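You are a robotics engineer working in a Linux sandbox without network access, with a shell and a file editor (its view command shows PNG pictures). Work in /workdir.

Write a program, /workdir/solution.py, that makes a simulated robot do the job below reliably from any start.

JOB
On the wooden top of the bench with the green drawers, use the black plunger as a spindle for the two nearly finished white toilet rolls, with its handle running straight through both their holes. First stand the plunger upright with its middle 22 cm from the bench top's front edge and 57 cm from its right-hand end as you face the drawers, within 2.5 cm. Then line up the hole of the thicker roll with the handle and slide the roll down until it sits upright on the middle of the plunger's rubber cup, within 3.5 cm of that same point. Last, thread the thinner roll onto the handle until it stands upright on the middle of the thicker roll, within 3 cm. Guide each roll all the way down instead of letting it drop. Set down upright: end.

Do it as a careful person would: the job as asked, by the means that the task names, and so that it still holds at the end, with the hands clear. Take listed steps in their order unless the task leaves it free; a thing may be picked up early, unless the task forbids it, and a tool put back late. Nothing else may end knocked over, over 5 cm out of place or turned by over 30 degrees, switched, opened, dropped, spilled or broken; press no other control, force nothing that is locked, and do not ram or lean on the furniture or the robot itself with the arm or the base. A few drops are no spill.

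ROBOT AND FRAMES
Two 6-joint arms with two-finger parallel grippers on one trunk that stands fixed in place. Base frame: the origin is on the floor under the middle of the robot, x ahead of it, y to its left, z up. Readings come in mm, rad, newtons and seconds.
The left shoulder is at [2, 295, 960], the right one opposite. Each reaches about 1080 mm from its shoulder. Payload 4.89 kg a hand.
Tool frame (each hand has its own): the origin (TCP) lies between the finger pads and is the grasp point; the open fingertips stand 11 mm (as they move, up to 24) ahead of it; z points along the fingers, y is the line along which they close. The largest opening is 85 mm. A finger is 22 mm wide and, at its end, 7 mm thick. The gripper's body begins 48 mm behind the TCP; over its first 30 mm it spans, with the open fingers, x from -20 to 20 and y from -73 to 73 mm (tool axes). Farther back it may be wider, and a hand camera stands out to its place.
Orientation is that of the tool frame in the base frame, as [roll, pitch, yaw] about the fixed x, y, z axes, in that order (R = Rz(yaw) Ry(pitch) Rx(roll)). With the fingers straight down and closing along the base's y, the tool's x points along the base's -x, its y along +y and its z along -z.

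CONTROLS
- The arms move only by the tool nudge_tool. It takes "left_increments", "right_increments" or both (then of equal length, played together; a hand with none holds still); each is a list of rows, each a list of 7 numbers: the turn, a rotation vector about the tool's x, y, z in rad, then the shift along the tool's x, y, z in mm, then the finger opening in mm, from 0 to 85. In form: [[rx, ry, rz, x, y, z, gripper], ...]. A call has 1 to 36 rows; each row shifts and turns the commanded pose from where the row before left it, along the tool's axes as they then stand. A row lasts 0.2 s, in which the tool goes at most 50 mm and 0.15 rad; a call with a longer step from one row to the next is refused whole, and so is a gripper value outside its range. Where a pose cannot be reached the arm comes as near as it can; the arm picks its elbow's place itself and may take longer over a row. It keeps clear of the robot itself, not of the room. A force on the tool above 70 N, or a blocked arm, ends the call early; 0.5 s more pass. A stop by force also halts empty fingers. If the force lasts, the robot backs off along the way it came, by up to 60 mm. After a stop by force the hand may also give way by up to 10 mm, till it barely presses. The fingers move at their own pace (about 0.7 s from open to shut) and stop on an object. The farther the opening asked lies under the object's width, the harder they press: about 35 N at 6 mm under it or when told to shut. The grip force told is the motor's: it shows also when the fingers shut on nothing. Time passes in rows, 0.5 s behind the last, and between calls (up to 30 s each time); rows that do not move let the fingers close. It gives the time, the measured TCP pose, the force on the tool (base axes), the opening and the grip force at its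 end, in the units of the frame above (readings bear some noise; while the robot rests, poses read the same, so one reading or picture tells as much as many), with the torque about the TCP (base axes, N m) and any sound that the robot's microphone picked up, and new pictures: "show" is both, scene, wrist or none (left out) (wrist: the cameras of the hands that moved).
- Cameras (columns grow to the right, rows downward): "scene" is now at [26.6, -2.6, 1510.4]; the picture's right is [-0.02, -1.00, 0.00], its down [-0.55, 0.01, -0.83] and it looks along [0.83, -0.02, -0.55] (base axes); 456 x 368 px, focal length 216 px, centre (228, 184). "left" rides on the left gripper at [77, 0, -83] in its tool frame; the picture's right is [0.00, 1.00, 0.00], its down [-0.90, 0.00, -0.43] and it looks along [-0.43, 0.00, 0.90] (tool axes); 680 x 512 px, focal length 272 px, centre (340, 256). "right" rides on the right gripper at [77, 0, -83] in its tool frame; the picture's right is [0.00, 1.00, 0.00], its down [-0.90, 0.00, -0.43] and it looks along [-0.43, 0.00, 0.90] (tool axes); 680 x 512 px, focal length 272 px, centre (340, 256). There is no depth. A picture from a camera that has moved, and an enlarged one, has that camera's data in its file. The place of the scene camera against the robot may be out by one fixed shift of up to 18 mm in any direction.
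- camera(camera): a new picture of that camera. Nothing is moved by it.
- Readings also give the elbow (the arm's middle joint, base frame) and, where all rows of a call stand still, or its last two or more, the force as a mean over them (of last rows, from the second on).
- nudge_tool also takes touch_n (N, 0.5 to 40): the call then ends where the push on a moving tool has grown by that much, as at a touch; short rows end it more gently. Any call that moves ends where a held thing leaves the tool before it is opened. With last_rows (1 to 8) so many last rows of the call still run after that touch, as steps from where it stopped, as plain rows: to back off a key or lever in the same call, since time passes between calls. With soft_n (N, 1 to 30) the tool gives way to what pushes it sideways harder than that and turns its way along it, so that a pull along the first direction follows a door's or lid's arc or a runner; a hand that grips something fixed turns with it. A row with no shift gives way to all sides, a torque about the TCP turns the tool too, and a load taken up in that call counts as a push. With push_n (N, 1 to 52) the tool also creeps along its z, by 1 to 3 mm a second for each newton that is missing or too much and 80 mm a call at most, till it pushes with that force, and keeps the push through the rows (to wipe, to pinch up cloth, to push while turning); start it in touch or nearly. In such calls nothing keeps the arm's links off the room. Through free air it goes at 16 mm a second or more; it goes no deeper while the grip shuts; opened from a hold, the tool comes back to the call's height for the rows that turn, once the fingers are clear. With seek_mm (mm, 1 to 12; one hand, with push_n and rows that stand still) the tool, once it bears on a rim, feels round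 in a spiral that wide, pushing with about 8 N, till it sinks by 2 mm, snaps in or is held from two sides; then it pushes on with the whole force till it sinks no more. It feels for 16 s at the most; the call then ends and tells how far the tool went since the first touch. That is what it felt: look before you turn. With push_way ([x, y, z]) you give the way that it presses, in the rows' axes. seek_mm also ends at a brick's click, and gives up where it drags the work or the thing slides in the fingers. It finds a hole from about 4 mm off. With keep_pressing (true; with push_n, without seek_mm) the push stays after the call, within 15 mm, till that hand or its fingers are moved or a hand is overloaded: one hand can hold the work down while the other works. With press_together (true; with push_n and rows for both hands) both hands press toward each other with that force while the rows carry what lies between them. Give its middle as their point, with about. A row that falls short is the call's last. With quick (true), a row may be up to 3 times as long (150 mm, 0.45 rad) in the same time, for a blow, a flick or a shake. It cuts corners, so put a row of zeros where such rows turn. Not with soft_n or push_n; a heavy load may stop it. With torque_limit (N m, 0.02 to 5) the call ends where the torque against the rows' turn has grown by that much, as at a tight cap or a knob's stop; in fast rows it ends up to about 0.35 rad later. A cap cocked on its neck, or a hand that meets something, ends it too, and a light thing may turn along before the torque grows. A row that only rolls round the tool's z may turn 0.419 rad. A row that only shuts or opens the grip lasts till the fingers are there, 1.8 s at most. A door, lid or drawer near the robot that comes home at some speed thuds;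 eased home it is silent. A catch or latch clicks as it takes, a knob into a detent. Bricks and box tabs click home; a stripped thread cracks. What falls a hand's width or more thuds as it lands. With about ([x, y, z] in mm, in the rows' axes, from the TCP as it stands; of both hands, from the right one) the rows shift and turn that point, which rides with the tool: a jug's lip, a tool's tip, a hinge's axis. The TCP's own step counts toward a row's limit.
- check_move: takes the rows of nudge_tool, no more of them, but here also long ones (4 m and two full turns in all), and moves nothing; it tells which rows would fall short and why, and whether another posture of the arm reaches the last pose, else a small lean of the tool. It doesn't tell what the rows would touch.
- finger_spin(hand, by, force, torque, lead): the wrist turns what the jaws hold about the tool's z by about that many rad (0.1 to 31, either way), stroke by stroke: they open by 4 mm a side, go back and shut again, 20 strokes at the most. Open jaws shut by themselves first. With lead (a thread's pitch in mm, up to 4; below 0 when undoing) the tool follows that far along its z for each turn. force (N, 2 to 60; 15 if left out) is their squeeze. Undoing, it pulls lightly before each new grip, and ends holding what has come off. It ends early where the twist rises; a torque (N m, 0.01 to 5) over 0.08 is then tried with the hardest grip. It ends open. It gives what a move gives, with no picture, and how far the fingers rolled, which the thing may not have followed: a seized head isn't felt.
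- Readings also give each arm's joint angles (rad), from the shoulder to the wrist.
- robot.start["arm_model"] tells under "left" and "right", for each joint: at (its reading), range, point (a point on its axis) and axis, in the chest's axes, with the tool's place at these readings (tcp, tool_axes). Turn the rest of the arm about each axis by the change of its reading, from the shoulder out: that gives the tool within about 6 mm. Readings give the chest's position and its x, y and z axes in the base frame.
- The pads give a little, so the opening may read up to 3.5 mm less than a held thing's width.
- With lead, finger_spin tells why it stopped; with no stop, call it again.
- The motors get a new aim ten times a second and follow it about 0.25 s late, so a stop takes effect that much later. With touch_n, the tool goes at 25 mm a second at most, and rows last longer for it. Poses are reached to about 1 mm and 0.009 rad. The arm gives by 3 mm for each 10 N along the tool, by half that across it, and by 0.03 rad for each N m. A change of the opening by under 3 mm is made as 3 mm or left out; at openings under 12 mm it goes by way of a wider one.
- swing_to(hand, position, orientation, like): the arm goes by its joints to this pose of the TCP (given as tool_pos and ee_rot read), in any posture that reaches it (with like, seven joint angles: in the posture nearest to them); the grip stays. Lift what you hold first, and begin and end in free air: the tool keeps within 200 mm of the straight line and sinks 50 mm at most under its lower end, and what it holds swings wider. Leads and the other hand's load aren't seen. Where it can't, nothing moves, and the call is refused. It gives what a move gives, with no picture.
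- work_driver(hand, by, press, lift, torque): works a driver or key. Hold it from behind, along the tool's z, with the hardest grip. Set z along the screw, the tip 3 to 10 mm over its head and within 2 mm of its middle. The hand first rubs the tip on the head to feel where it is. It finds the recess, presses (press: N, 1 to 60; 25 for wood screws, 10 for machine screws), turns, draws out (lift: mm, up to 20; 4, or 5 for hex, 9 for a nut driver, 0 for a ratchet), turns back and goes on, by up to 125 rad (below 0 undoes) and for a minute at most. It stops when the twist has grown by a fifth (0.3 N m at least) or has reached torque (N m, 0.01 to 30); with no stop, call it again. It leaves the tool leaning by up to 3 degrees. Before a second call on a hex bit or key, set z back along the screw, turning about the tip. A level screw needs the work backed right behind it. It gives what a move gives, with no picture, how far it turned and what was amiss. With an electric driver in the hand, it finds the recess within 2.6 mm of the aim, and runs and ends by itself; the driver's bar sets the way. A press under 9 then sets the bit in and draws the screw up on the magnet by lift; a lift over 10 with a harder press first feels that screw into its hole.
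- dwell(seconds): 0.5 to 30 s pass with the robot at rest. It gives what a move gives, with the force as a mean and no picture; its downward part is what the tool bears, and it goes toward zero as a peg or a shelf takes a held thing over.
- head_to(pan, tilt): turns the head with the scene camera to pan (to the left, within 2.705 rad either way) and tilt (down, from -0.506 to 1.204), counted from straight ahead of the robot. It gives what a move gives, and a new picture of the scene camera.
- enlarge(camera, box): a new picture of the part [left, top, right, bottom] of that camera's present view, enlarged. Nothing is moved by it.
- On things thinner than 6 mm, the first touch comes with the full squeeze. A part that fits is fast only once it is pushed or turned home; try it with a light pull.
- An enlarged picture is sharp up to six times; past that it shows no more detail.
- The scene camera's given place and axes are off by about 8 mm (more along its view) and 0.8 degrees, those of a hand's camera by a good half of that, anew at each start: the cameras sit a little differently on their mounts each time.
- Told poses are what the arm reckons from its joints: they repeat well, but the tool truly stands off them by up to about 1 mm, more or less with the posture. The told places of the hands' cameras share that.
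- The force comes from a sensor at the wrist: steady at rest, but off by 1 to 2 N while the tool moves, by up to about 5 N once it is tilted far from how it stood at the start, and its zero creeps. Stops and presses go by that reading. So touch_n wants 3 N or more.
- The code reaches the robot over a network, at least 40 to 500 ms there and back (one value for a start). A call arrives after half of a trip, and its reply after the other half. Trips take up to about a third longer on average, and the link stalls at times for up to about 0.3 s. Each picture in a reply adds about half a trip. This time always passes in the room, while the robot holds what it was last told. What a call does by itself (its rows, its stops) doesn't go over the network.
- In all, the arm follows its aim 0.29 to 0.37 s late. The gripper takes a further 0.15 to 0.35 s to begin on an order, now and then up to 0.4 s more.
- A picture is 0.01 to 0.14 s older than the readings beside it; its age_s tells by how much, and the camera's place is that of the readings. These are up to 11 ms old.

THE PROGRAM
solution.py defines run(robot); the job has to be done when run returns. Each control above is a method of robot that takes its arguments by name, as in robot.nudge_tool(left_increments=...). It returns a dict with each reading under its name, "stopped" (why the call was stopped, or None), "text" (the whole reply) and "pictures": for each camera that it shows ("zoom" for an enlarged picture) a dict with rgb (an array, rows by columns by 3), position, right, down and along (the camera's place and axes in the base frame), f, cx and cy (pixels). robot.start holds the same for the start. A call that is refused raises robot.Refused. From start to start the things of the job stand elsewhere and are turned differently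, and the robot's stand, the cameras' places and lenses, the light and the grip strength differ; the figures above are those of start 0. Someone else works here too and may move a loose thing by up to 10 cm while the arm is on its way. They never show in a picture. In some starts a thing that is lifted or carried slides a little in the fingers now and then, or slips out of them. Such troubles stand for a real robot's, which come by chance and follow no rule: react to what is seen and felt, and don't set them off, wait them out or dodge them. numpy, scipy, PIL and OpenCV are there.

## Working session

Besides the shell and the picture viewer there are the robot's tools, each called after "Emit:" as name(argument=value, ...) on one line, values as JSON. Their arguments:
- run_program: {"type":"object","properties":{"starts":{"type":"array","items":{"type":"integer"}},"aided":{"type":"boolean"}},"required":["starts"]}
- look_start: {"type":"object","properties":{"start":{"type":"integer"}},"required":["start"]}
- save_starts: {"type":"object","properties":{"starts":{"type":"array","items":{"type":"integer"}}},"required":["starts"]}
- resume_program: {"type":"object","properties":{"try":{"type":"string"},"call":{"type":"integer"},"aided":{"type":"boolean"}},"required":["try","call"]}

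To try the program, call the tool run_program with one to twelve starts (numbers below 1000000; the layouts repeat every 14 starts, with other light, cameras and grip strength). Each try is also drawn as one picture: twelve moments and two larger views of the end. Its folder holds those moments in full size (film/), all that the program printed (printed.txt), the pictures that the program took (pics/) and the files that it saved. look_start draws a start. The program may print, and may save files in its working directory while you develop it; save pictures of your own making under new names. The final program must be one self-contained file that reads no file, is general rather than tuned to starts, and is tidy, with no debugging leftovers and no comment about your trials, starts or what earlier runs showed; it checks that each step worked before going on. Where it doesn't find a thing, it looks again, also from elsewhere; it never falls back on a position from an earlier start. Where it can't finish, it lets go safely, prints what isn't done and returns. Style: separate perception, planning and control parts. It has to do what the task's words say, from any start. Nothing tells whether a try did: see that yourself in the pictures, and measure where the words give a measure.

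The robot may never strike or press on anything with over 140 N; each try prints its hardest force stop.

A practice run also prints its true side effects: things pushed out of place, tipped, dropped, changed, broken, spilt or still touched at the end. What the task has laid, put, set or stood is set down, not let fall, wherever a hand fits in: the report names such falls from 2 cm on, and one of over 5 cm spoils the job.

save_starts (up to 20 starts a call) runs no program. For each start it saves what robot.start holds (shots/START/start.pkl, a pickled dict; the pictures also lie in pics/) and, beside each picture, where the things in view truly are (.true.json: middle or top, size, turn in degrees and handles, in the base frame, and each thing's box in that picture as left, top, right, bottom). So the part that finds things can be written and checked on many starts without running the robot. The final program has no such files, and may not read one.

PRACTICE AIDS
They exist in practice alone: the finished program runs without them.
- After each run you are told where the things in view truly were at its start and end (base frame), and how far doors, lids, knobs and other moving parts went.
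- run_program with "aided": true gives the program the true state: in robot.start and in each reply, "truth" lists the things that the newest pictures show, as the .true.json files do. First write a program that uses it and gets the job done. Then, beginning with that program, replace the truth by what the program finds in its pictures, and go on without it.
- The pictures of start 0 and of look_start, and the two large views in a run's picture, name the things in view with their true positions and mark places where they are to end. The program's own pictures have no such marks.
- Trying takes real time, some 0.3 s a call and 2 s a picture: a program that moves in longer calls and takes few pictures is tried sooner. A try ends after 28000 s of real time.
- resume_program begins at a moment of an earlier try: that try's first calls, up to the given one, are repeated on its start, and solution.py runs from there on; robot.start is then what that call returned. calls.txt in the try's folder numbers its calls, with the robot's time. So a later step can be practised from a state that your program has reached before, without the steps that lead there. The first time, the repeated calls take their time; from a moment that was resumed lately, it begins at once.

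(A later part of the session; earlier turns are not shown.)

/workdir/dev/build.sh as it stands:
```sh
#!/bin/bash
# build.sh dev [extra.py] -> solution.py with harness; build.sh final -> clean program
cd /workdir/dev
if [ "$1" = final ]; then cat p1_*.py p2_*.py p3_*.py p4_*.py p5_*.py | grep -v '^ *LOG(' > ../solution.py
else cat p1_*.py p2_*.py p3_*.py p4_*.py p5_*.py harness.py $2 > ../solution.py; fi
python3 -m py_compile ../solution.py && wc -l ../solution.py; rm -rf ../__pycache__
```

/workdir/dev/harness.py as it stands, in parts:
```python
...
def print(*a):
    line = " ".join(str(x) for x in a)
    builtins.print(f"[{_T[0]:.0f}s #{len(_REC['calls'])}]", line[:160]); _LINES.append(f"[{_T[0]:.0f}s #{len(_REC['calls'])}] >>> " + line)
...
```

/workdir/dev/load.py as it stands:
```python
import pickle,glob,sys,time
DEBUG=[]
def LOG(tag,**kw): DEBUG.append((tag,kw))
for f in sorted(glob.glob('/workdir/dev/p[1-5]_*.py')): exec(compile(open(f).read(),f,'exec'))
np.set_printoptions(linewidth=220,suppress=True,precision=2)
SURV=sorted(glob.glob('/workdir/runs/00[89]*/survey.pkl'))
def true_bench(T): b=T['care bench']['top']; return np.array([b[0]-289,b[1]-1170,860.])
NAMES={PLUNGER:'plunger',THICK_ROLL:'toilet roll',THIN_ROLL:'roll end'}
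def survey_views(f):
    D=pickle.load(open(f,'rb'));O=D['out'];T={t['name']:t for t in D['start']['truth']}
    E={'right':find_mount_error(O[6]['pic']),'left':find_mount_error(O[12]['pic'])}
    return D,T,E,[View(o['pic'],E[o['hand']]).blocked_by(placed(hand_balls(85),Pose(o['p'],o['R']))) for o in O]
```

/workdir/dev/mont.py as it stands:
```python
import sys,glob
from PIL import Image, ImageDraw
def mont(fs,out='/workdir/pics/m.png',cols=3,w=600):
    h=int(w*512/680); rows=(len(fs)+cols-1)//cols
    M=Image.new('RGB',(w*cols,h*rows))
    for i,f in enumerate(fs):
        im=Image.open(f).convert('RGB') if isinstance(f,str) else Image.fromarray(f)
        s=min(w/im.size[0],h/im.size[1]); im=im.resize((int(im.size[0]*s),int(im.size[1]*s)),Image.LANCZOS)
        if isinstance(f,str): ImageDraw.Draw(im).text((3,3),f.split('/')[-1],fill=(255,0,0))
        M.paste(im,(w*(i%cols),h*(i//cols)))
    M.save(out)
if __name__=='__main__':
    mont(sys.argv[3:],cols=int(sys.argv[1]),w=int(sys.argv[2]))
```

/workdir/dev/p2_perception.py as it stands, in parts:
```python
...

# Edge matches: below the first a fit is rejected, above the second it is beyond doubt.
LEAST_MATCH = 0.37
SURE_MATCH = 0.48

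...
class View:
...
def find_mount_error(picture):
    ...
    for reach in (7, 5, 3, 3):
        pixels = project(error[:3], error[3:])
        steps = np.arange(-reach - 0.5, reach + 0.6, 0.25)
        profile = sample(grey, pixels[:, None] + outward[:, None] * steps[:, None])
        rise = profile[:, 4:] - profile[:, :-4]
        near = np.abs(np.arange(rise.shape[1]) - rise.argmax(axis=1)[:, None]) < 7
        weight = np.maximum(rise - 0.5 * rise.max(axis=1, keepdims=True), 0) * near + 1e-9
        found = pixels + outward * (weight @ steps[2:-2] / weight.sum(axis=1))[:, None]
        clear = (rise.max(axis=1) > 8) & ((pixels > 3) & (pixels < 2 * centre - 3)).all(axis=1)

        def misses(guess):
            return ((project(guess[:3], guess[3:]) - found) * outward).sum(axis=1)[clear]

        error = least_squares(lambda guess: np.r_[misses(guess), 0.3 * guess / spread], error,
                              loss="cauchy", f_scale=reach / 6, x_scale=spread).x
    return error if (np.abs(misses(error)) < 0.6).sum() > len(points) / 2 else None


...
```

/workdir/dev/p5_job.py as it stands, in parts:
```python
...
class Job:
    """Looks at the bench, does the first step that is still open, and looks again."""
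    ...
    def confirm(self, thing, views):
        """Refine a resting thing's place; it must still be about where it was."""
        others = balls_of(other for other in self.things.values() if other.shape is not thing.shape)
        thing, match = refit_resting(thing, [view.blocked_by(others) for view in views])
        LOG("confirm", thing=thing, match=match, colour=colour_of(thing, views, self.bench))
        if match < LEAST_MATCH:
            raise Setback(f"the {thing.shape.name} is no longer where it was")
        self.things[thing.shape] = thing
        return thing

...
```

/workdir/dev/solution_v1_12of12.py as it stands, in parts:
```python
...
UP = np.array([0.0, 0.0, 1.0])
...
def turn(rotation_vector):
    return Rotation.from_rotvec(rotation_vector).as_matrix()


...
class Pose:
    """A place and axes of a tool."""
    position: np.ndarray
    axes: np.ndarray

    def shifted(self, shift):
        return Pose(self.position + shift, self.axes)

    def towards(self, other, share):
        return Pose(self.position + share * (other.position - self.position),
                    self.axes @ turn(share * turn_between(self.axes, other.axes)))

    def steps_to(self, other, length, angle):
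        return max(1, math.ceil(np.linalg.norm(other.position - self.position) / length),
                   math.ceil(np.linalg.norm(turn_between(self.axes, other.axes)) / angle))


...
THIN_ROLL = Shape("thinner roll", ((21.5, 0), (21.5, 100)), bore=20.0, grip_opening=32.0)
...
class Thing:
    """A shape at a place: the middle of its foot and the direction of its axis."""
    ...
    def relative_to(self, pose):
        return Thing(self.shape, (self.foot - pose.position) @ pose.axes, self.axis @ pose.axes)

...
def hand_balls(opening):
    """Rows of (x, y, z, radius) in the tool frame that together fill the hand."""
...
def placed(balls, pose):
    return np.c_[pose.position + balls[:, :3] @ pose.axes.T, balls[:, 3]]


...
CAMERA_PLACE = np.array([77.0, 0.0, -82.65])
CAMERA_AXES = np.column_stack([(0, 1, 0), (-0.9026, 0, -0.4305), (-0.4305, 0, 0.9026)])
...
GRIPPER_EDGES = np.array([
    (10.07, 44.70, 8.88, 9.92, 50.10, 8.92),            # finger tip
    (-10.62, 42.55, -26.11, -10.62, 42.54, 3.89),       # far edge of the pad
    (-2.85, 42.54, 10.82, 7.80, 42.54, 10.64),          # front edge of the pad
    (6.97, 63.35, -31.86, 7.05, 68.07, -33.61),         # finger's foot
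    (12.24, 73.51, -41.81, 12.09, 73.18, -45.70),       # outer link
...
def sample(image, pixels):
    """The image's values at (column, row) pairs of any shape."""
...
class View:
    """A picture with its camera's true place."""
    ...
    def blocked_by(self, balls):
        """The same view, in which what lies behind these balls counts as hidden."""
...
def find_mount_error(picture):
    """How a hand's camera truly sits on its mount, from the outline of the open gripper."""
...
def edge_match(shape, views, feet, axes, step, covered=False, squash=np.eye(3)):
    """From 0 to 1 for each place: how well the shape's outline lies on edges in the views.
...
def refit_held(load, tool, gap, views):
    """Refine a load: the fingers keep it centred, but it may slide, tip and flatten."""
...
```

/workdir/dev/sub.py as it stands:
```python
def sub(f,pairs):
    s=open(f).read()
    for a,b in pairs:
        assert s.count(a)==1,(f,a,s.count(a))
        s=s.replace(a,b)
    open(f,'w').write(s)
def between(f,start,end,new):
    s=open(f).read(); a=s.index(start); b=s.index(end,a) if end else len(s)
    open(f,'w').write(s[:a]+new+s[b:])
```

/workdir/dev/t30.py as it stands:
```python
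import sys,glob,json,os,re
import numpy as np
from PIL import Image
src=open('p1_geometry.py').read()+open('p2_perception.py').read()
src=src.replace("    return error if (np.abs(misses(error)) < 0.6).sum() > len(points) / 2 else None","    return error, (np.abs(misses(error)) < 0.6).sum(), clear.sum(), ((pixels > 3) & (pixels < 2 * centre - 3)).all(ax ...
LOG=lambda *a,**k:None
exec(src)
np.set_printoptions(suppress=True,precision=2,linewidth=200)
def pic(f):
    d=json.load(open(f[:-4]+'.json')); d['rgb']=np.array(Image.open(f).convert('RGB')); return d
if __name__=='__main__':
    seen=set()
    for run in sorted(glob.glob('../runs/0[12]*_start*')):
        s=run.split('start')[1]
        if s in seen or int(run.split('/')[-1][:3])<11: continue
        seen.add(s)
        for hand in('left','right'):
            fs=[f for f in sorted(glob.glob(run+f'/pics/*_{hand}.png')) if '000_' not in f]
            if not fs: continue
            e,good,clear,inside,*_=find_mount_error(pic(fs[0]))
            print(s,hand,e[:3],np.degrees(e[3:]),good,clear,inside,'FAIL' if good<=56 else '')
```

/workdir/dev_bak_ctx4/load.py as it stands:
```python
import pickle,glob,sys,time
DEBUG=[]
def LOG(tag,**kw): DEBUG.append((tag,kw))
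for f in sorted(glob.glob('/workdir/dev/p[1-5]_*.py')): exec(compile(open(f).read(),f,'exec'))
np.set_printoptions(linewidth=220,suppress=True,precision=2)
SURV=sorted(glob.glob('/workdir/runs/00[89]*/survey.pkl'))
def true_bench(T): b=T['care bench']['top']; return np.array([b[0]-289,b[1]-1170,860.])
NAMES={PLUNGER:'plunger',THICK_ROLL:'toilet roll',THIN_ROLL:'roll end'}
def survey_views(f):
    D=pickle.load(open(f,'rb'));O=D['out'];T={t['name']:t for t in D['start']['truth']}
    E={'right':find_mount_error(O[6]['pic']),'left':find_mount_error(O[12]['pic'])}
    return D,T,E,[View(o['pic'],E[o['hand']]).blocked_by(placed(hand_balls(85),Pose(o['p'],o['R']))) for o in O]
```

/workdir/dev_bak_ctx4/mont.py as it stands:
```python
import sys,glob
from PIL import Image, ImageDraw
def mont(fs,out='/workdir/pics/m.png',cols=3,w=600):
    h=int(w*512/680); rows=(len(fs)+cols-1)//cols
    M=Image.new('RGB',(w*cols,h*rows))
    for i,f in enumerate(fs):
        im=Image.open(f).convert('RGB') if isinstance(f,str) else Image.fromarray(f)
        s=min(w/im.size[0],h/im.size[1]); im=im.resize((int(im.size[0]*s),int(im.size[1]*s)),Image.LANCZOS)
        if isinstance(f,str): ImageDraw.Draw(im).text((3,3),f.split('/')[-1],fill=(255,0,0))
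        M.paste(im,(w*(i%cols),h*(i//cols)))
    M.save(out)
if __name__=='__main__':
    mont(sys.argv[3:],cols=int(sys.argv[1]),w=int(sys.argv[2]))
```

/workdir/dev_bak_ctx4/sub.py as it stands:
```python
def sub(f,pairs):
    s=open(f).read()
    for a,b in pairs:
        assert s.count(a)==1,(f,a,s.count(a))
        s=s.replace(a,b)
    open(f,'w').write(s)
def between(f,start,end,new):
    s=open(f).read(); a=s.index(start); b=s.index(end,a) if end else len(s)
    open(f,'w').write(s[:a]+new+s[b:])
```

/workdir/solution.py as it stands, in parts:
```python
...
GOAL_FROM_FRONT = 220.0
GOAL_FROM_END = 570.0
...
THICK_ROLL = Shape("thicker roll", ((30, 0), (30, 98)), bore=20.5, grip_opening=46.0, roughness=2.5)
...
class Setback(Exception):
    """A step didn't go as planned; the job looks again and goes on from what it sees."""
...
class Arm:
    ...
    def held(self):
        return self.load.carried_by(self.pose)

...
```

View /workdir/pics/m.png

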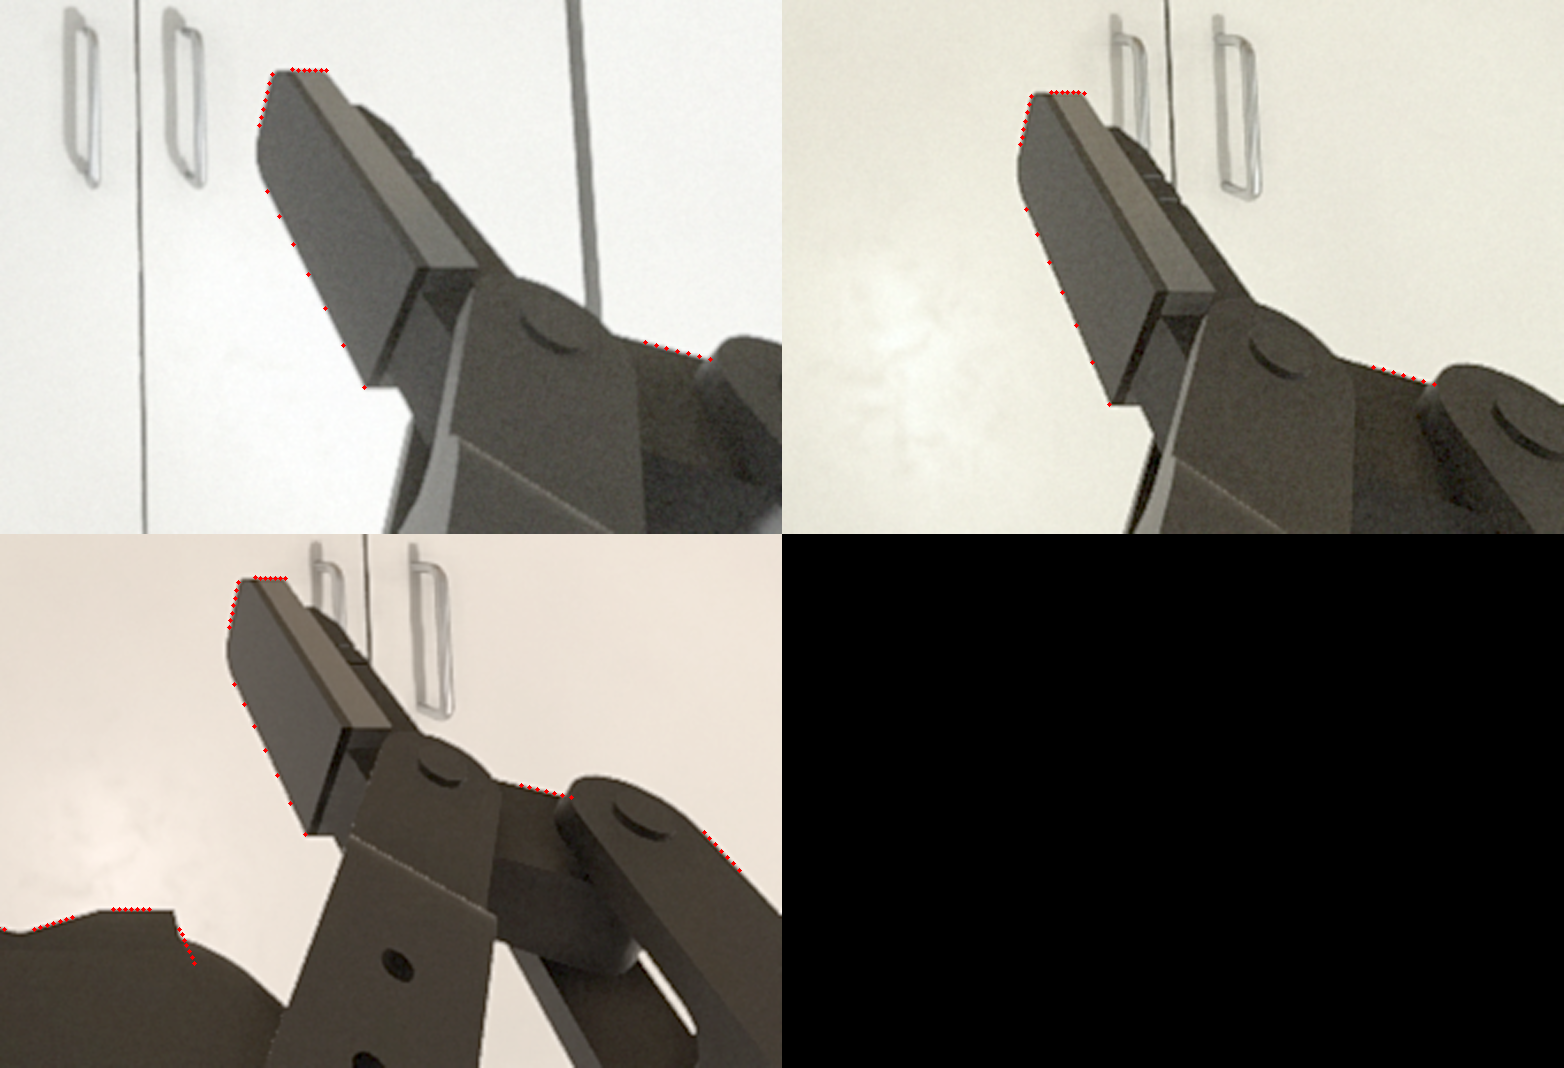

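```bash
cd /workdir/dev; cat > t32.py <<'EOF'
import t30
from t30 import *
FULL=GRIPPER_EDGES.copy()
pics=[];seen=set()
for run in sorted(glob.glob('../runs/0[12]*_start*')):
    s=run.split('start')[1]
    if s in seen or int(run.split('/')[-1][:3])<11: continue
    seen.add(s)
    for hand in('left','right'):
        fs=[f for f in sorted(glob.glob(run+f'/pics/*_{hand}.png')) if '000_' not in f]
        p=pic(fs[0]); r=find_mount_error(p)
        if r[1]>70: pics.append((p,r[0]))
def test(name,E):
    t30.GRIPPER_EDGES=E
    rs=[t30.find_mount_error(p) for p,_ in pics]
    d=np.array([r[0]-e for r,(_,e) in zip(rs,pics)]); d[:,3:]=np.degrees(d[:,3:])
    print(name,'mean',d.mean(0),'sd',d.std(0),'max',abs(d).max(0),'share',min(r[1]/r[3] for r in rs))
test('4',FULL[:4])
# measure the pad's rear edge
def proj(P,e):
    l=((P-CAMERA_PLACE)@CAMERA_AXES-e[:3])@turn(e[3:]); return np.array([339.5,255.5])+272*l[...,:2]/l[...,2:]
zs=[]
for p,e in pics:
    g=cv2.GaussianBlur(p['rgb'].astype(np.float32).mean(2),(0,0),0.7)
    z=np.arange(-29,-23,.05); row=[]
    for y in (43.5,44.5,45.5,46.5):
        v=[]
        for sg in(1,-1):
            uv=proj(np.c_[0*z-10.62,0*z+sg*y,z],e)
            rise=sample(g,uv+(0,.5))-sample(g,uv-(0,.5)); w=np.maximum(rise-.5*rise.max(),0)+1e-9
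            v.append((w@z)/w.sum() if rise.max()>8 else np.nan)
        row.append(np.nanmean(v))
    zs.append(row)
zs=np.array(zs);print(np.nanmedian(zs,0),np.nanstd(zs,0),np.isnan(zs).mean(0))
z=np.nanmedian(zs[:,:2])
for a,b in((43.3,45.5),(45.5,43.3)):
    new=np.array([[(-10.62,a,z),(-10.62,b,z)]])
    test('4+rear',np.vstack([FULL[:4],new])); test('all+rear',np.vstack([FULL,new]))
EOF
python3 t32.py 2>&1 | grep -v Warn
```

```text
  row.append(np.nanmean(v))
4 mean [ 0.06  0.13  0.03  0.06 -0.03  0.01] sd [0.2  0.13 0.18 0.06 0.08 0.04] max [1.03 0.46 0.51 0.2  0.42 0.19] share 0.8035714285714286
[-26.35 -26.35 -26.38 -27.15] [0.1  0.12 0.09 0.7 ] [0.   0.   0.02 0.03]
4+rear mean [ 0.06  0.14  0.04  0.07 -0.03  0.01] sd [0.21 0.13 0.18 0.06 0.08 0.04] max [1.03 0.47 0.53 0.21 0.41 0.19] share 0.6428571428571429
all+rear mean [ 0.  0. -0.  0. -0. -0.] sd [0.01 0.01 0.   0.01 0.   0.  ] max [0.03 0.04 0.01 0.03 0.01 0.01] share 0.7345132743362832
4+rear mean [ 0.02  0.12  0.02  0.06 -0.01  0.01] sd [0.23 0.13 0.12 0.1  0.09 0.04] max [1.11 0.44 0.42 0.32 0.45 0.21] share 0.7
all+rear mean [-0.    0.02 -0.01  0.01  0.    0.  ] sd [0.02 0.09 0.04 0.07 0.01 0.01] max [0.08 0.25 0.11 0.19 0.04 0.02] share 0.8095238095238095
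```

```bash
cd /workdir/dev; python3 - <<'EOF'
from sub import sub
sub('p2_perception.py',[
('''        clear = (rise.max(axis=1) > 8) & ((pixels > 3) & (pixels < 2 * centre - 3)).all(axis=1)
''','''        in_picture = ((pixels > 3) & (pixels < 2 * centre - 3)).all(axis=1)
        clear = in_picture & (rise.max(axis=1) > 8)
'''),
('''    return error if (np.abs(misses(error)) < 0.6).sum() > len(points) / 2 else None
''','''    matched = (np.abs(misses(error)) < 0.6).sum()
    return error if matched > max(0.65 * in_picture.sum(), len(points) / 3) else None
'''),
])
EOF
cat ../runs/022_start206/printed.txt; sed -n 105,175p ../runs/022_start206/calls.txt | tr '\n' ';'; ls ../runs/022_start206/pics/*.png | xargs -n1 basename | tr '\n' ' '
```

```text
Standing the plunger on its spot.
Threading the thicker roll.
Threading the thinner roll.
Setback: it isn't clear how the thinner roll sits in the fingers.
Setback: it isn't clear how the thinner roll sits in the fingers.
Threading the thinner roll.
Done: the plunger stands 2 mm from its spot, with both rolls on it.
105 207.3 s nudge_tool;106 211.9 s nudge_tool;107 211.9 s camera;108 213.8 s nudge_tool;109 213.9 s camera;110 215.6 s nudge_tool;111 215.7 s camera;112 217.4 s nudge_tool;113 217.5 s camera;114 219.2 s nudge_tool;115 219.3 s camera;116 222.0 s nudge_tool;117 223.8 s nudge_tool;118 223.8 s camera;119 229.9 s nudge_tool;120 232.4 s nudge_tool;121 232.6 s camera;122 232.7 s camera;123 237.8 s nudge_tool;124 237.9 s camera;125 238.0 s camera;126 241.6 s nudge_tool;127 241.7 s camera;128 241.8 s camera;129 247.0 s nudge_tool;130 247.1 s camera;131 247.3 s camera;132 248.4 s camera;133 248.5 s camera;134 253.5 s nudge_tool;135 255.6 s nudge_tool;136 261.7 s nudge_tool;137 261.8 s camera;138 261.9 s camera;139 263.7 s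 nudge_tool;140 263.8 s camera;141 264.0 s camera;142 265.9 s nudge_tool;143 266.0 s camera;144 266.3 s camera;145 272.5 s nudge_tool;146 272.6 s camera;147 272.8 s camera;148 274.9 s nudge_tool;149 278.1 s nudge_tool;150 282.6 s nudge_tool;151 284.5 s nudge_tool;152 286.6 s dwell;153 291.2 s nudge_tool;154 291.4 s camera;155 294.4 s nudge_tool;156 294.5 s camera;157 297.7 s nudge_tool;158 297.8 s camera;159 303.4 s nudge_tool;160 303.5 s camera;161 306.1 s nudge_tool;162 306.2 s camera;163 308.8 s nudge_tool;164 317.1 s nudge_tool;165 321.9 s nudge_tool;166 322.0 s camera;167 323.7 s nudge_tool;168 323.8 s camera;169 325.4 s nudge_tool;170 325.5 s camera;171 327.2 s nudge_tool;172 327.4 s camera;173 329.1 s nudge_tool;174 329.1 s camera;175 330.4 s nudge_tool;000_left.png 000_right.png 000_scene.png 002_left.png 006_right.png 009_right.png 011_right.png 014_left.png 016_left.png 019_right.png 021_right.png 027_left.png 029_left.png 032_left.png 034_left.png 036_left.png 043_left.png 044_right.png 047_left.png 048_right.png 053_right.png 056_right.png 058_left.png 061_left.png 064_right.png 066_right.png 072_right.png 074_right.png 076_right.png 079_right.png 081_right.png 086_left.png 092_right.png 093_left.png 096_right.png 097_left.png 099_right.png 100_left.png 102_right.png 103_left.png 106_right.png 107_left.png 109_right.png 110_left.png 115_right.png 117_right.png 120_left.png 122_left.png 124_right.png 127_right.png 132_left.png 134_left.png 136_left.png 138_left.png 141_left.png 144_right.png 148_left.png 149_right.png 151_left.png 152_right.png 154_left.png 155_right.png 158_left.png 159_right.png 160_left.png 161_right.png 166_left.png 167_right.png 169_left.png 170_right.png 172_left.png 173_right.png 175_left.png 176_right.png 184_right.png 187_left.png 189_left.png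 191_right.png 193_right.png 198_left.png 200_left.png 202_left.png 204_left.png 206_left.png 211_right.png 215_left.png 216_right.png 218_left.png 219_right.png 222_left.png 223_right.png 225_left.png 226_right.png 230_right.png 233_right.png 235_left.png 237_left.png 239_right.png 241_right.png 
```

```bash
cd /workdir; P=runs/022_start206/pics; python3 dev/mont.py 4 450 $P/148_left.png $P/149_right.png $P/151_left.png $P/152_right.png $P/154_left.png $P/155_right.png $P/158_left.png $P/159_right.png $P/166_left.png $P/167_right.png $P/175_left.png $P/176_right.png
```

```text
(no output)
```

View /workdir/pics/m.png

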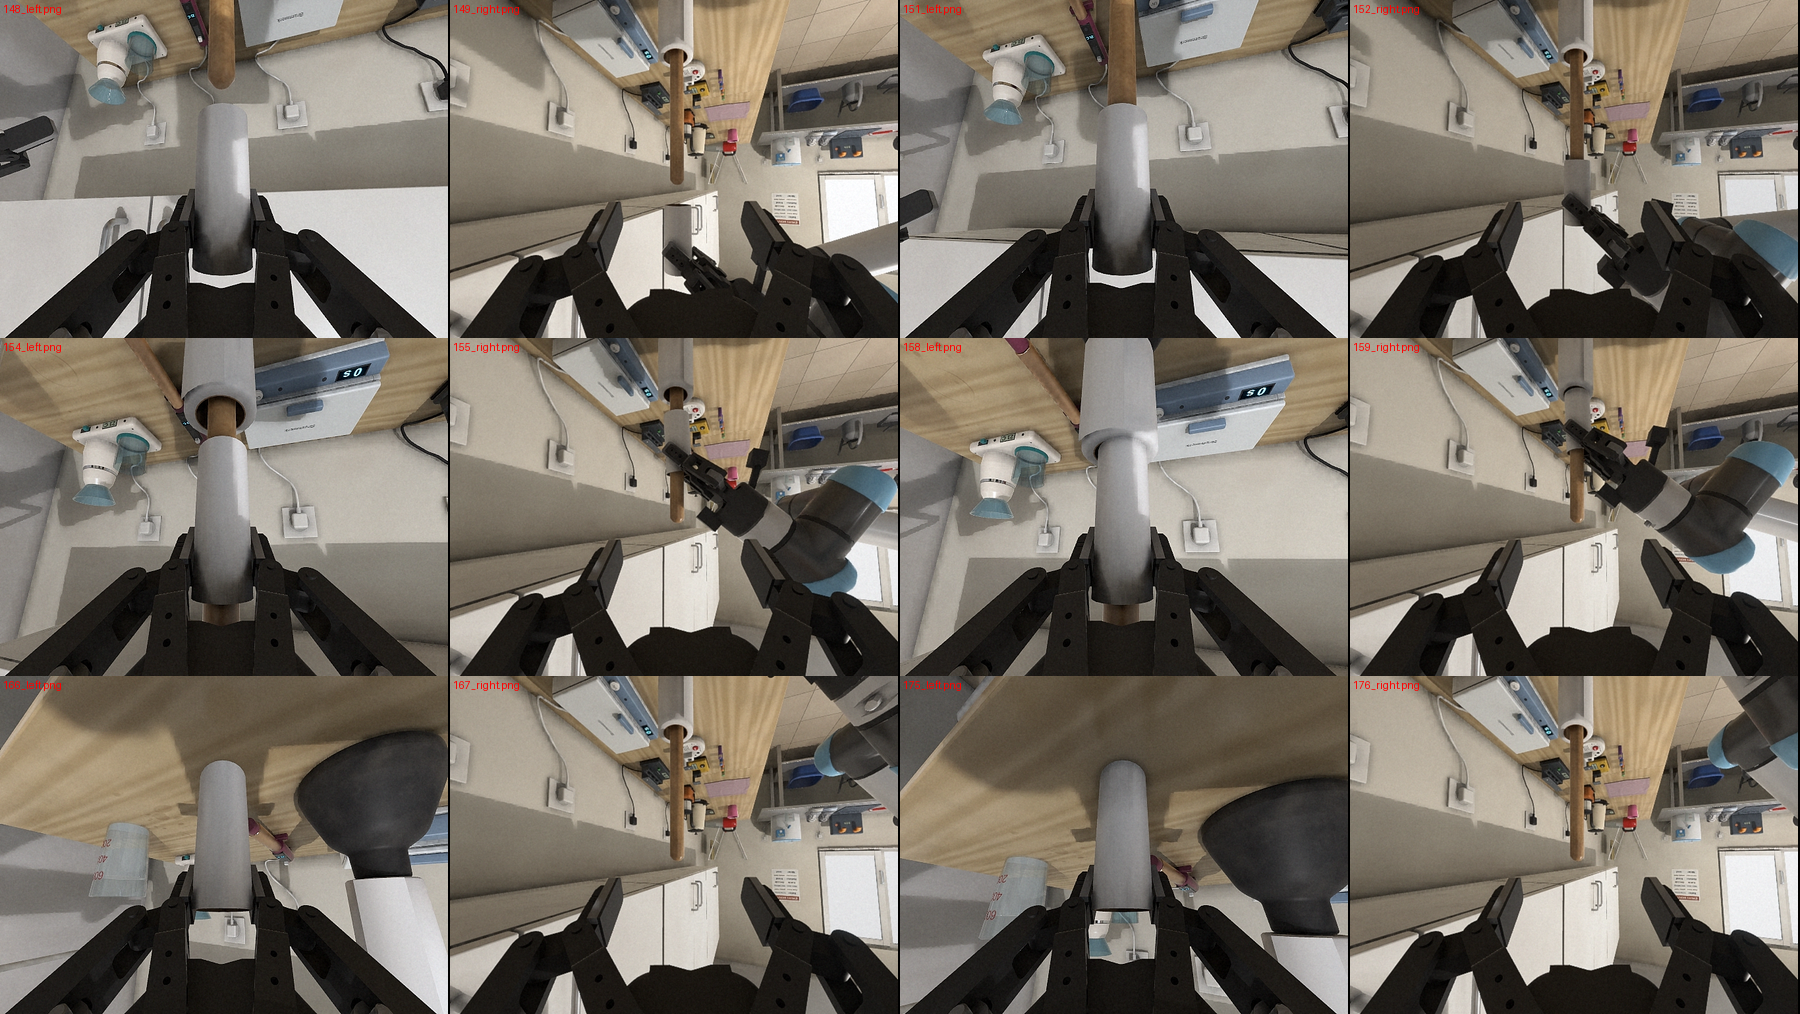

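```bash
cd /workdir/dev; python3 - <<'EOF'
import glob,re,numpy as np
rows={}
for f in sorted(glob.glob('../runs/0[12]*_start*/log.txt')):
    if int(f.split('/')[2][:3])<17: continue
    for l in open(f):
        m=re.search(r"\] (held|confirm|seat) (plunger|thicker roll|thinner roll) \[([^\]]*)\].*'match': ([-0-9.]+)",l)
        if m:
            z=float(m.group(3).split()[2]); rows.setdefault((m.group(1),m.group(2)),[]).append((float(m.group(4)),z,f.split('/')[2],l.strip()[:150]))
for k,v in rows.items():
    a=np.array([x[0] for x in v]); print(k,len(a),np.percentile(a,[0,1,5,25,50,95]).round(2))
for k in [('held','thinner roll'),('held','thicker roll'),('held','plunger')]:
    for x in sorted(rows[k])[:7]: print(x[2],x[3])
EOF
cat > t33.py <<'EOF'
from t30 import pic
from load import *
P='../runs/022_start206/pics/'
E={'left':find_mount_error(pic(P+'002_left.png')),'right':find_mount_error(pic(P+'006_right.png'))}
def tool(p):
    R=Rotation.from_matrix(np.column_stack([p[n] for n in('right','down','along')])).as_matrix()@Rotation.from_matrix(CAMERA_AXES).as_matrix().T
    return Pose(np.array(p['position'])-R@CAMERA_PLACE,R)
load=None
for a,b in((148,149),(151,152),(154,155),(158,159),(160,161),(166,167),(169,170),(172,173),(175,176)):
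    pl,pr=pic(P+f'{a}_left.png'),pic(P+f'{b}_right.png'); tl,tr=tool(pl),tool(pr)
    balls=np.vstack([placed(hand_balls(36),tl),placed(hand_balls(85),tr)])
    views=[View(pl,E['left']).blocked_by(balls),View(pr,E['right']).blocked_by(balls)]
    if load is None: load=Thing(THIN_ROLL,tl.position-72*UP,UP).relative_to(tl)
    h,m=refit_held(load,tl,36,views); load=h.relative_to(tl)
    print(a,tl.position,h.middle,round(h.lean,1),load.foot,round(m,2),[round(float(edge_match(THIN_ROLL,[v],h.foot[None],h.axis[None],.3)[0]),2) for v in views])
EOF
python3 t33.py
```

```text
('seat', 'thicker roll') 368 [0.14 0.15 0.16 0.18 0.2  0.63]
('seat', 'thinner roll') 368 [0.19 0.21 0.23 0.26 0.3  0.57]
('confirm', 'plunger') 352 [0.47 0.48 0.51 0.56 0.59 0.65]
('held', 'plunger') 99 [0.28 0.29 0.37 0.63 0.65 0.7 ]
('confirm', 'thicker roll') 258 [0.18 0.28 0.54 0.59 0.65 0.74]
('held', 'thicker roll') 203 [0.42 0.43 0.45 0.52 0.56 0.64]
('confirm', 'thinner roll') 205 [0.39 0.43 0.48 0.59 0.64 0.74]
('held', 'thinner roll') 151 [0.39 0.4  0.42 0.48 0.52 0.6 ]
020_start108 [296s #146] held thinner roll [ 798.    98.9 1365.1] lean 0.8 ERR [ 2.   0.9 -0.9] tilt 4 {'match': 0.39}
019_start104 [266s #126] held thinner roll [ 799.8   -4.8 1372.1] lean 1.8 ERR [-0.2 -0.8  0.1] tilt 0 {'match': 0.4}
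018_start20 [356s #168] held thinner roll [ 799.5    4.5 1299.2] lean 2.2 ERR [-1.5  1.5  0.2] tilt 1 {'match': 0.41}
021_start108 [325s #159] held thinner roll [ 798.2   99.1 1301. ] lean 0.9 ERR [ 0.2  0.1 -1. ] tilt 2 {'match': 0.41}
021_start108 [319s #156] held thinner roll [ 798.7   98.8 1368.4] lean 0.9 ERR [ 0.7 -0.2 -1.6] tilt 2 {'match': 0.41}
018_start22 [479s #209] held thinner roll [ 846.6   -1.7 1123.9] lean 1.5 ERR [-2.4 -0.7  0.9] tilt 0 {'match': 0.42}
018_start20 [367s #174] held thinner roll [ 798.6    5.3 1125.1] lean 1.4 ERR [-2.4  2.3  2.1] tilt 1 {'match': 0.42}
018_start25 [554s #197] held thicker roll [ 847.4   -0.6 1361.8] lean 0.9 ERR [ 1.4  2.4 -0.2] tilt 8 {'match': 0.42}
018_start25 [552s #194] held thicker roll [ 850.1   -2.6 1362.2] lean 1.0 ERR [2.1 2.4 0.2] tilt 9 {'match': 0.42}
018_start25 [569s #209] held thicker roll [ 847.     0.5 1065.7] lean 1.0 ERR [-0.   0.5  1.7] tilt 4 {'match': 0.43}
018_start25 [566s #206] held thicker roll [ 847.    -0.3 1159.6] lean 0.7 ERR [-0.  -0.3  1.6] tilt 4 {'match': 0.43}
018_start25 [562s #203] held thicker roll [ 847.7   -1.1 1298.4] lean 0.6 ERR [ 1.7 -1.1  0.4] tilt 4 {'match': 0.43}
018_start25 [560s #200] held thicker roll [ 848.5   -2.6 1299.3] lean 0.8 ERR [ 2.5 -0.6  1.3] tilt 5 {'match': 0.43}
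018_start20 [149s #72] held thicker roll [ 801.2    4.8 1372.2] lean 0.5 ERR [0.2 1.8 0.2] tilt 0 {'match': 0.43}
017_start19 [67s #34] held plunger [ 767.1   55.7 1125. ] lean 16.1 ERR [  6.1 -20.3  41. ] tilt 19 {'match': 0.28}
017_start19 [67s #36] held plunger [ 767.6   56.4 1124.4] lean 16.1 ERR [  6.6 -19.6  40.4] tilt 18 {'match': 0.29}
017_start19 [75s #39] held plunger [ 768.4   60.3 1125.1] lean 15.9 ERR [  7.4 -15.7  41.1] tilt 18 {'match': 0.29}
017_start17 [80s #39] held plunger [ 768.5   10.3 1112.5] lean 10.6 ERR [ 4.5 -8.7 28.5] tilt 12 {'match': 0.35}
017_start17 [72s #36] held plunger [ 769.    11.5 1113.3] lean 10.7 ERR [ 5.  -7.5 28.3] tilt 13 {'match': 0.36}
017_start17 [72s #34] held plunger [ 769.1   11.4 1112.6] lean 10.1 ERR [ 5.1 -7.6 27.6] tilt 13 {'match': 0.37}
018_start17 [70s #35] held plunger [ 761.2   27.3 1078.5] lean 16.8 ERR [-0.8  2.3 -6.5] tilt 15 {'match': 0.47}
148 [ 798.9    98.4  1394.15] [ 799.65   98.19 1371.55] 0.1 [54.99 -0.   47.4 ] 0.62 [0.15, 0.67]
151 [ 799.51   97.82 1323.5 ] [ 800.25   97.62 1301.2 ] 0.1 [54.76  0.   47.21] 0.48 [0.17, 0.42]
154 [ 799.51   97.91 1186.01] [ 799.19   98.   1159.52] 1.7 [57.61 -0.   50.29] 0.51 [0.12, 0.44]
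158 [ 798.61   98.   1149.63] [ 797.93   98.43 1121.44] 2.0 [59.17 -0.75 51.08] 0.44 [0.15, 0.44]
160 [ 798.61   98.   1149.55] [ 801.71   96.61 1121.85] 5.6 [53.79 -1.5  56.33] 0.34 [0.14, 0.33]
166 [669.96 -11.75 991.74] [669.34 -11.71 952.35] 4.0 [64.14 -0.   62.16] 0.62 [0.16, 0.0]
169 [668.97 -11.6  991.73] [667.09 -11.23 949.49] 3.0 [64.   -0.   66.35] 0.6 [0.15, 0.0]
172 [672.45 -12.98 992.13] [668.92 -11.12 950.03] 0.2 [64.   -0.   66.35] 0.63 [0.2, 0.0]
175 [671.83 -13.21 949.85] [668.31 -11.34 907.75] 0.2 [64.   -0.   66.35] 0.63 [0.22, 0.0]
```

```bash
cd /workdir/dev; python3 - <<'EOF'
from sub import sub
sub('p2_perception.py',[
('''# Edge matches: below the first a fit is rejected, above the second it is beyond doubt.
LEAST_MATCH = 0.37
''','''# Edge matches: enough to confirm what is known, enough to tell something new, and beyond doubt.
FAINT_MATCH = 0.28
LEAST_MATCH = 0.37
'''),
])
sub('p5_job.py',[
('''        if match < LEAST_MATCH:
            raise Setback(f"it isn't clear how the {held.shape.name} sits in the fingers")
''','''        unmoved = np.linalg.norm(held.middle - arm.held.middle) < 6
        if match < (FAINT_MATCH if unmoved else LEAST_MATCH):
            raise Setback(f"it isn't clear how the {held.shape.name} sits in the fingers")
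'''),
])
EOF
cat > x_goal.py <<'EOF'

# dev: use a wrong goal at first, to exercise make_room_for and re-standing with rolls on
_orig_run = run
def run(robot):
    rng = np.random.default_rng(int(robot.start["pictures"]["scene"]["rgb"].astype(np.int64).sum()))
    after = (THICK_ROLL, THIN_ROLL)[rng.integers(2)]
    globals().update(GOAL_FROM_FRONT=165.0, GOAL_FROM_END=560.0)
    old = Job.thread
    def thread(self, roll):
        result = old(self, roll)
        if result and roll.shape is after and GOAL_FROM_FRONT != 220:
            print("GOAL RESTORED"); globals().update(GOAL_FROM_FRONT=220.0, GOAL_FROM_END=570.0)
        return result
    Job.thread = thread
    _orig_run(robot)
EOF
./build.sh dev x_goal.py
```

```text
1808 ../solution.py
```

Emit:
run_program(starts=[205,207,206,4], aided=true)

```text
start 205: the program ran to its end; ended at 413 s after 221 calls; force stops 0; side effects: none; picture: runs/023_start205/film.png
truly, at the start (base frame, mm): plunger middle [730.0, 240.0, 1075.0], turned 180.0 degrees; care bench top [869.0, 650.0, 860.0], turned -90.0 degrees; toilet roll middle [651.0, -247.0, 909.0], turned 91.0 degrees; roll end middle [668.0, -1.0, 910.0], turned -43.0 degrees
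truly, at the end (base frame, mm): plunger middle [800.0, 45.0, 1075.0], turned 150.0 degrees; care bench top [869.0, 650.0, 860.0], turned -90.0 degrees; toilet roll middle [796.0, 44.0, 1025.0], turned 106.0 degrees; roll end middle [799.0, 43.0, 1124.0], turned -27.0 degrees
truly, parts that move: sanitiser box start button slides from 0 (shut) to 3 (open) mm: -0 at the start, -0 to -0 on the way, -0 at the end; face steamer switch slides from 0 (shut) to 16 (open) mm: 0 at the start, 0 to 0 on the way, 0 at the end; sanitiser box lid turns from 0 (shut) to 105 (open) degrees: -0 at the start, -0 to -0 on the way, -0 at the end; curling wand switch slides from 0 (shut) to 26 (open) mm: 0 at the start, 0 to 0 on the way, 0 at the end; gifts drawer slides from 0 (shut) to 350 (open) mm: 0 at the start, 0 to 0 on the way, 0 at the end; water alarm cover turns from 0 (shut) to 110 (open) degrees: -0 at the start, -0 to -0 on the way, -0 at the end; water alarm test button slides from 0 (shut) to 3 (open) mm: -0 at the start, -0 to -0 on the way, -0 at the end; battery tester test button slides from 0 (shut) to 3 (open) mm: -0 at the start, -0 to -0 on the way, -0 at the end
[33s #17] Standing the thinner roll on a free spot.
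[101s #53] Standing the plunger on its spot.
[175s #89] Threading the thicker roll.
[234s #124] GOAL RESTORED
[258s #137] Standing the plunger on its spot.
[329s #172] Threading the thinner roll.
[413s #221] Done: the plunger stands 2 mm from its spot, with both rolls on it.

start 207: the program ran to its end; ended at 523 s after 244 calls; force stops 0; side effects: none; picture: runs/023_start207/film.png
truly, at the start (base frame, mm): plunger middle [782.0, 171.0, 1075.0], turned -68.0 degrees; care bench top [919.0, 600.0, 860.0], turned -90.0 degrees; toilet roll middle [721.0, -214.0, 909.0], turned -110.0 degrees; roll end middle [730.0, -50.0, 910.0], turned 180.0 degrees
truly, at the end (base frame, mm): plunger middle [847.0, 1.0, 1075.0], turned -38.0 degrees; care bench top [919.0, 600.0, 860.0], turned -90.0 degrees; toilet roll middle [847.0, 1.0, 1025.0], turned -81.0 degrees; roll end middle [846.0, -1.0, 1124.0], turned -121.0 degrees
truly, parts that move: sanitiser box start button slides from 0 (shut) to 3 (open) mm: -0 at the start, -0 to -0 on the way, -0 at the end; face steamer switch slides from 0 (shut) to 16 (open) mm: 0 at the start, 0 to 0 on the way, 0 at the end; sanitiser box lid turns from 0 (shut) to 105 (open) degrees: -0 at the start, -0 to -0 on the way, -0 at the end; curling wand switch slides from 0 (shut) to 26 (open) mm: 0 at the start, 0 to 0 on the way, 0 at the end; gifts drawer slides from 0 (shut) to 350 (open) mm: 0 at the start, 0 to 0 on the way, 0 at the end; water alarm cover turns from 0 (shut) to 110 (open) degrees: -0 at the start, -0 to -0 on the way, -0 at the end; water alarm test button slides from 0 (shut) to 3 (open) mm: -0 at the start, -0 to -0 on the way, -0 at the end; battery tester test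 button slides from 0 (shut) to 3 (open) mm: -0 at the start, -0 to -0 on the way, -0 at the end
[38s #18] Standing the thinner roll on a free spot.
[117s #55] Standing the plunger on its spot.
[197s #90] Threading the thicker roll.
[213s #97] Setback: the thicker roll is no longer where it was.
[254s #114] Threading the thicker roll.
[349s #164] Threading the thinner roll.
[410s #194] GOAL RESTORED
[440s #208] Standing the plunger on its spot.
[523s #244] Done: the plunger stands 3 mm from its spot, with both rolls on it.

start 206: the program ran to its end; ended at 505 s after 262 calls; force stops 0; side effects: none; picture: runs/023_start206/film.png
truly, at the start (base frame, mm): plunger middle [730.0, 290.0, 1075.0], turned 180.0 degrees; care bench top [869.0, 700.0, 860.0], turned -90.0 degrees; toilet roll middle [634.0, -250.0, 909.0], turned -90.0 degrees; roll end middle [680.0, 50.0, 910.0], turned 180.0 degrees
truly, at the end (base frame, mm): plunger middle [793.0, 97.0, 1075.0], turned 156.0 degrees; care bench top [869.0, 700.0, 860.0], turned -90.0 degrees; toilet roll middle [793.0, 97.0, 1025.0], turned -56.0 degrees; roll end middle [791.0, 97.0, 1124.0], turned -180.0 degrees
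truly, parts that move: sanitiser box start button slides from 0 (shut) to 3 (open) mm: -0 at the start, -0 to -0 on the way, -0 at the end; face steamer switch slides from 0 (shut) to 16 (open) mm: 0 at the start, 0 to 0 on the way, 0 at the end; sanitiser box lid turns from 0 (shut) to 105 (open) degrees: -0 at the start, -0 to -0 on the way, -0 at the end; gifts drawer slides from 0 (shut) to 350 (open) mm: 0 at the start, 0 to 0 on the way, 0 at the end; curling wand switch slides from 0 (shut) to 26 (open) mm: 0 at the start, 0 to 0 on the way, 0 at the end; water alarm cover turns from 0 (shut) to 110 (open) degrees: -0 at the start, -0 to -0 on the way, -0 at the end; water alarm test button slides from 0 (shut) to 3 (open) mm: -0 at the start, -0 to -0 on the way, -0 at the end; battery tester test button slides from 0 (shut) to 3 (open) mm: -0 at the start, -0 to -0 on the way, -0 at the end
[34s #18] Standing the thinner roll on a free spot.
[100s #53] Standing the plunger on its spot.
[170s #88] Threading the thicker roll.
[184s #95] Setback: the thicker roll is no longer where it was.
[219s #111] Threading the thicker roll.
[278s #144] GOAL RESTORED
[303s #157] Standing the plunger on its spot.
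[322s #168] Setback: the plunger is no longer where it was.
[358s #184] Standing the plunger on its spot.
[426s #219] Threading the thinner roll.
[505s #262] Done: the plunger stands 6 mm from its spot, with both rolls on it.

start 4: the program ran to its end; ended at 548 s after 272 calls; force stops 0; side effects: none; picture: runs/023_start4/film.png
truly, at the start (base frame, mm): plunger middle [796.0, 177.0, 1075.0], turned 21.0 degrees; care bench top [919.0, 600.0, 860.0], turned -90.0 degrees; toilet roll middle [746.0, -252.0, 909.0], turned -46.0 degrees; roll end middle [730.0, -50.0, 910.0], turned 180.0 degrees
truly, at the end (base frame, mm): plunger middle [849.0, 0.0, 1075.0], turned 51.0 degrees; care bench top [919.0, 600.0, 860.0], turned -90.0 degrees; toilet roll middle [849.0, 2.0, 1025.0], turned -16.0 degrees; roll end middle [848.0, 0.0, 1124.0], turned -165.0 degrees
truly, parts that move: sanitiser box start button slides from 0 (shut) to 3 (open) mm: -0 at the start, -0 to -0 on the way, -0 at the end; face steamer switch slides from 0 (shut) to 16 (open) mm: 0 at the start, 0 to 0 on the way, 0 at the end; water alarm test button slides from 0 (shut) to 3 (open) mm: -0 at the start, -0 to -0 on the way, -0 at the end; water alarm cover turns from 0 (shut) to 110 (open) degrees: -0 at the start, -0 to -0 on the way, -0 at the end; sanitiser box lid turns from 0 (shut) to 105 (open) degrees: -0 at the start, -0 to -0 on the way, -0 at the end; curling wand switch slides from 0 (shut) to 26 (open) mm: 0 at the start, 0 to 0 on the way, 0 at the end; gifts drawer slides from 0 (shut) to 350 (open) mm: 0 at the start, 0 to 0 on the way, 0 at the end; main breaker turns from 0 (shut) to 60 (open) degrees: 60 at the start, 60 to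 60 on the way, 60 at the end
[36s #18] Standing the thinner roll on a free spot.
[108s #54] Standing the plunger on its spot.
[186s #90] Threading the thicker roll.
[272s #136] Threading the thinner roll.
[326s #165] GOAL RESTORED
[355s #179] Standing the plunger on its spot.
[374s #190] Setback: the plunger is no longer where it was.
[412s #207] Standing the plunger on its spot.
[431s #218] Setback: the plunger is no longer where it was.
[469s #235] Standing the plunger on its spot.
[548s #272] Done: the plunger stands 1 mm from its spot, with both rolls on it.
```

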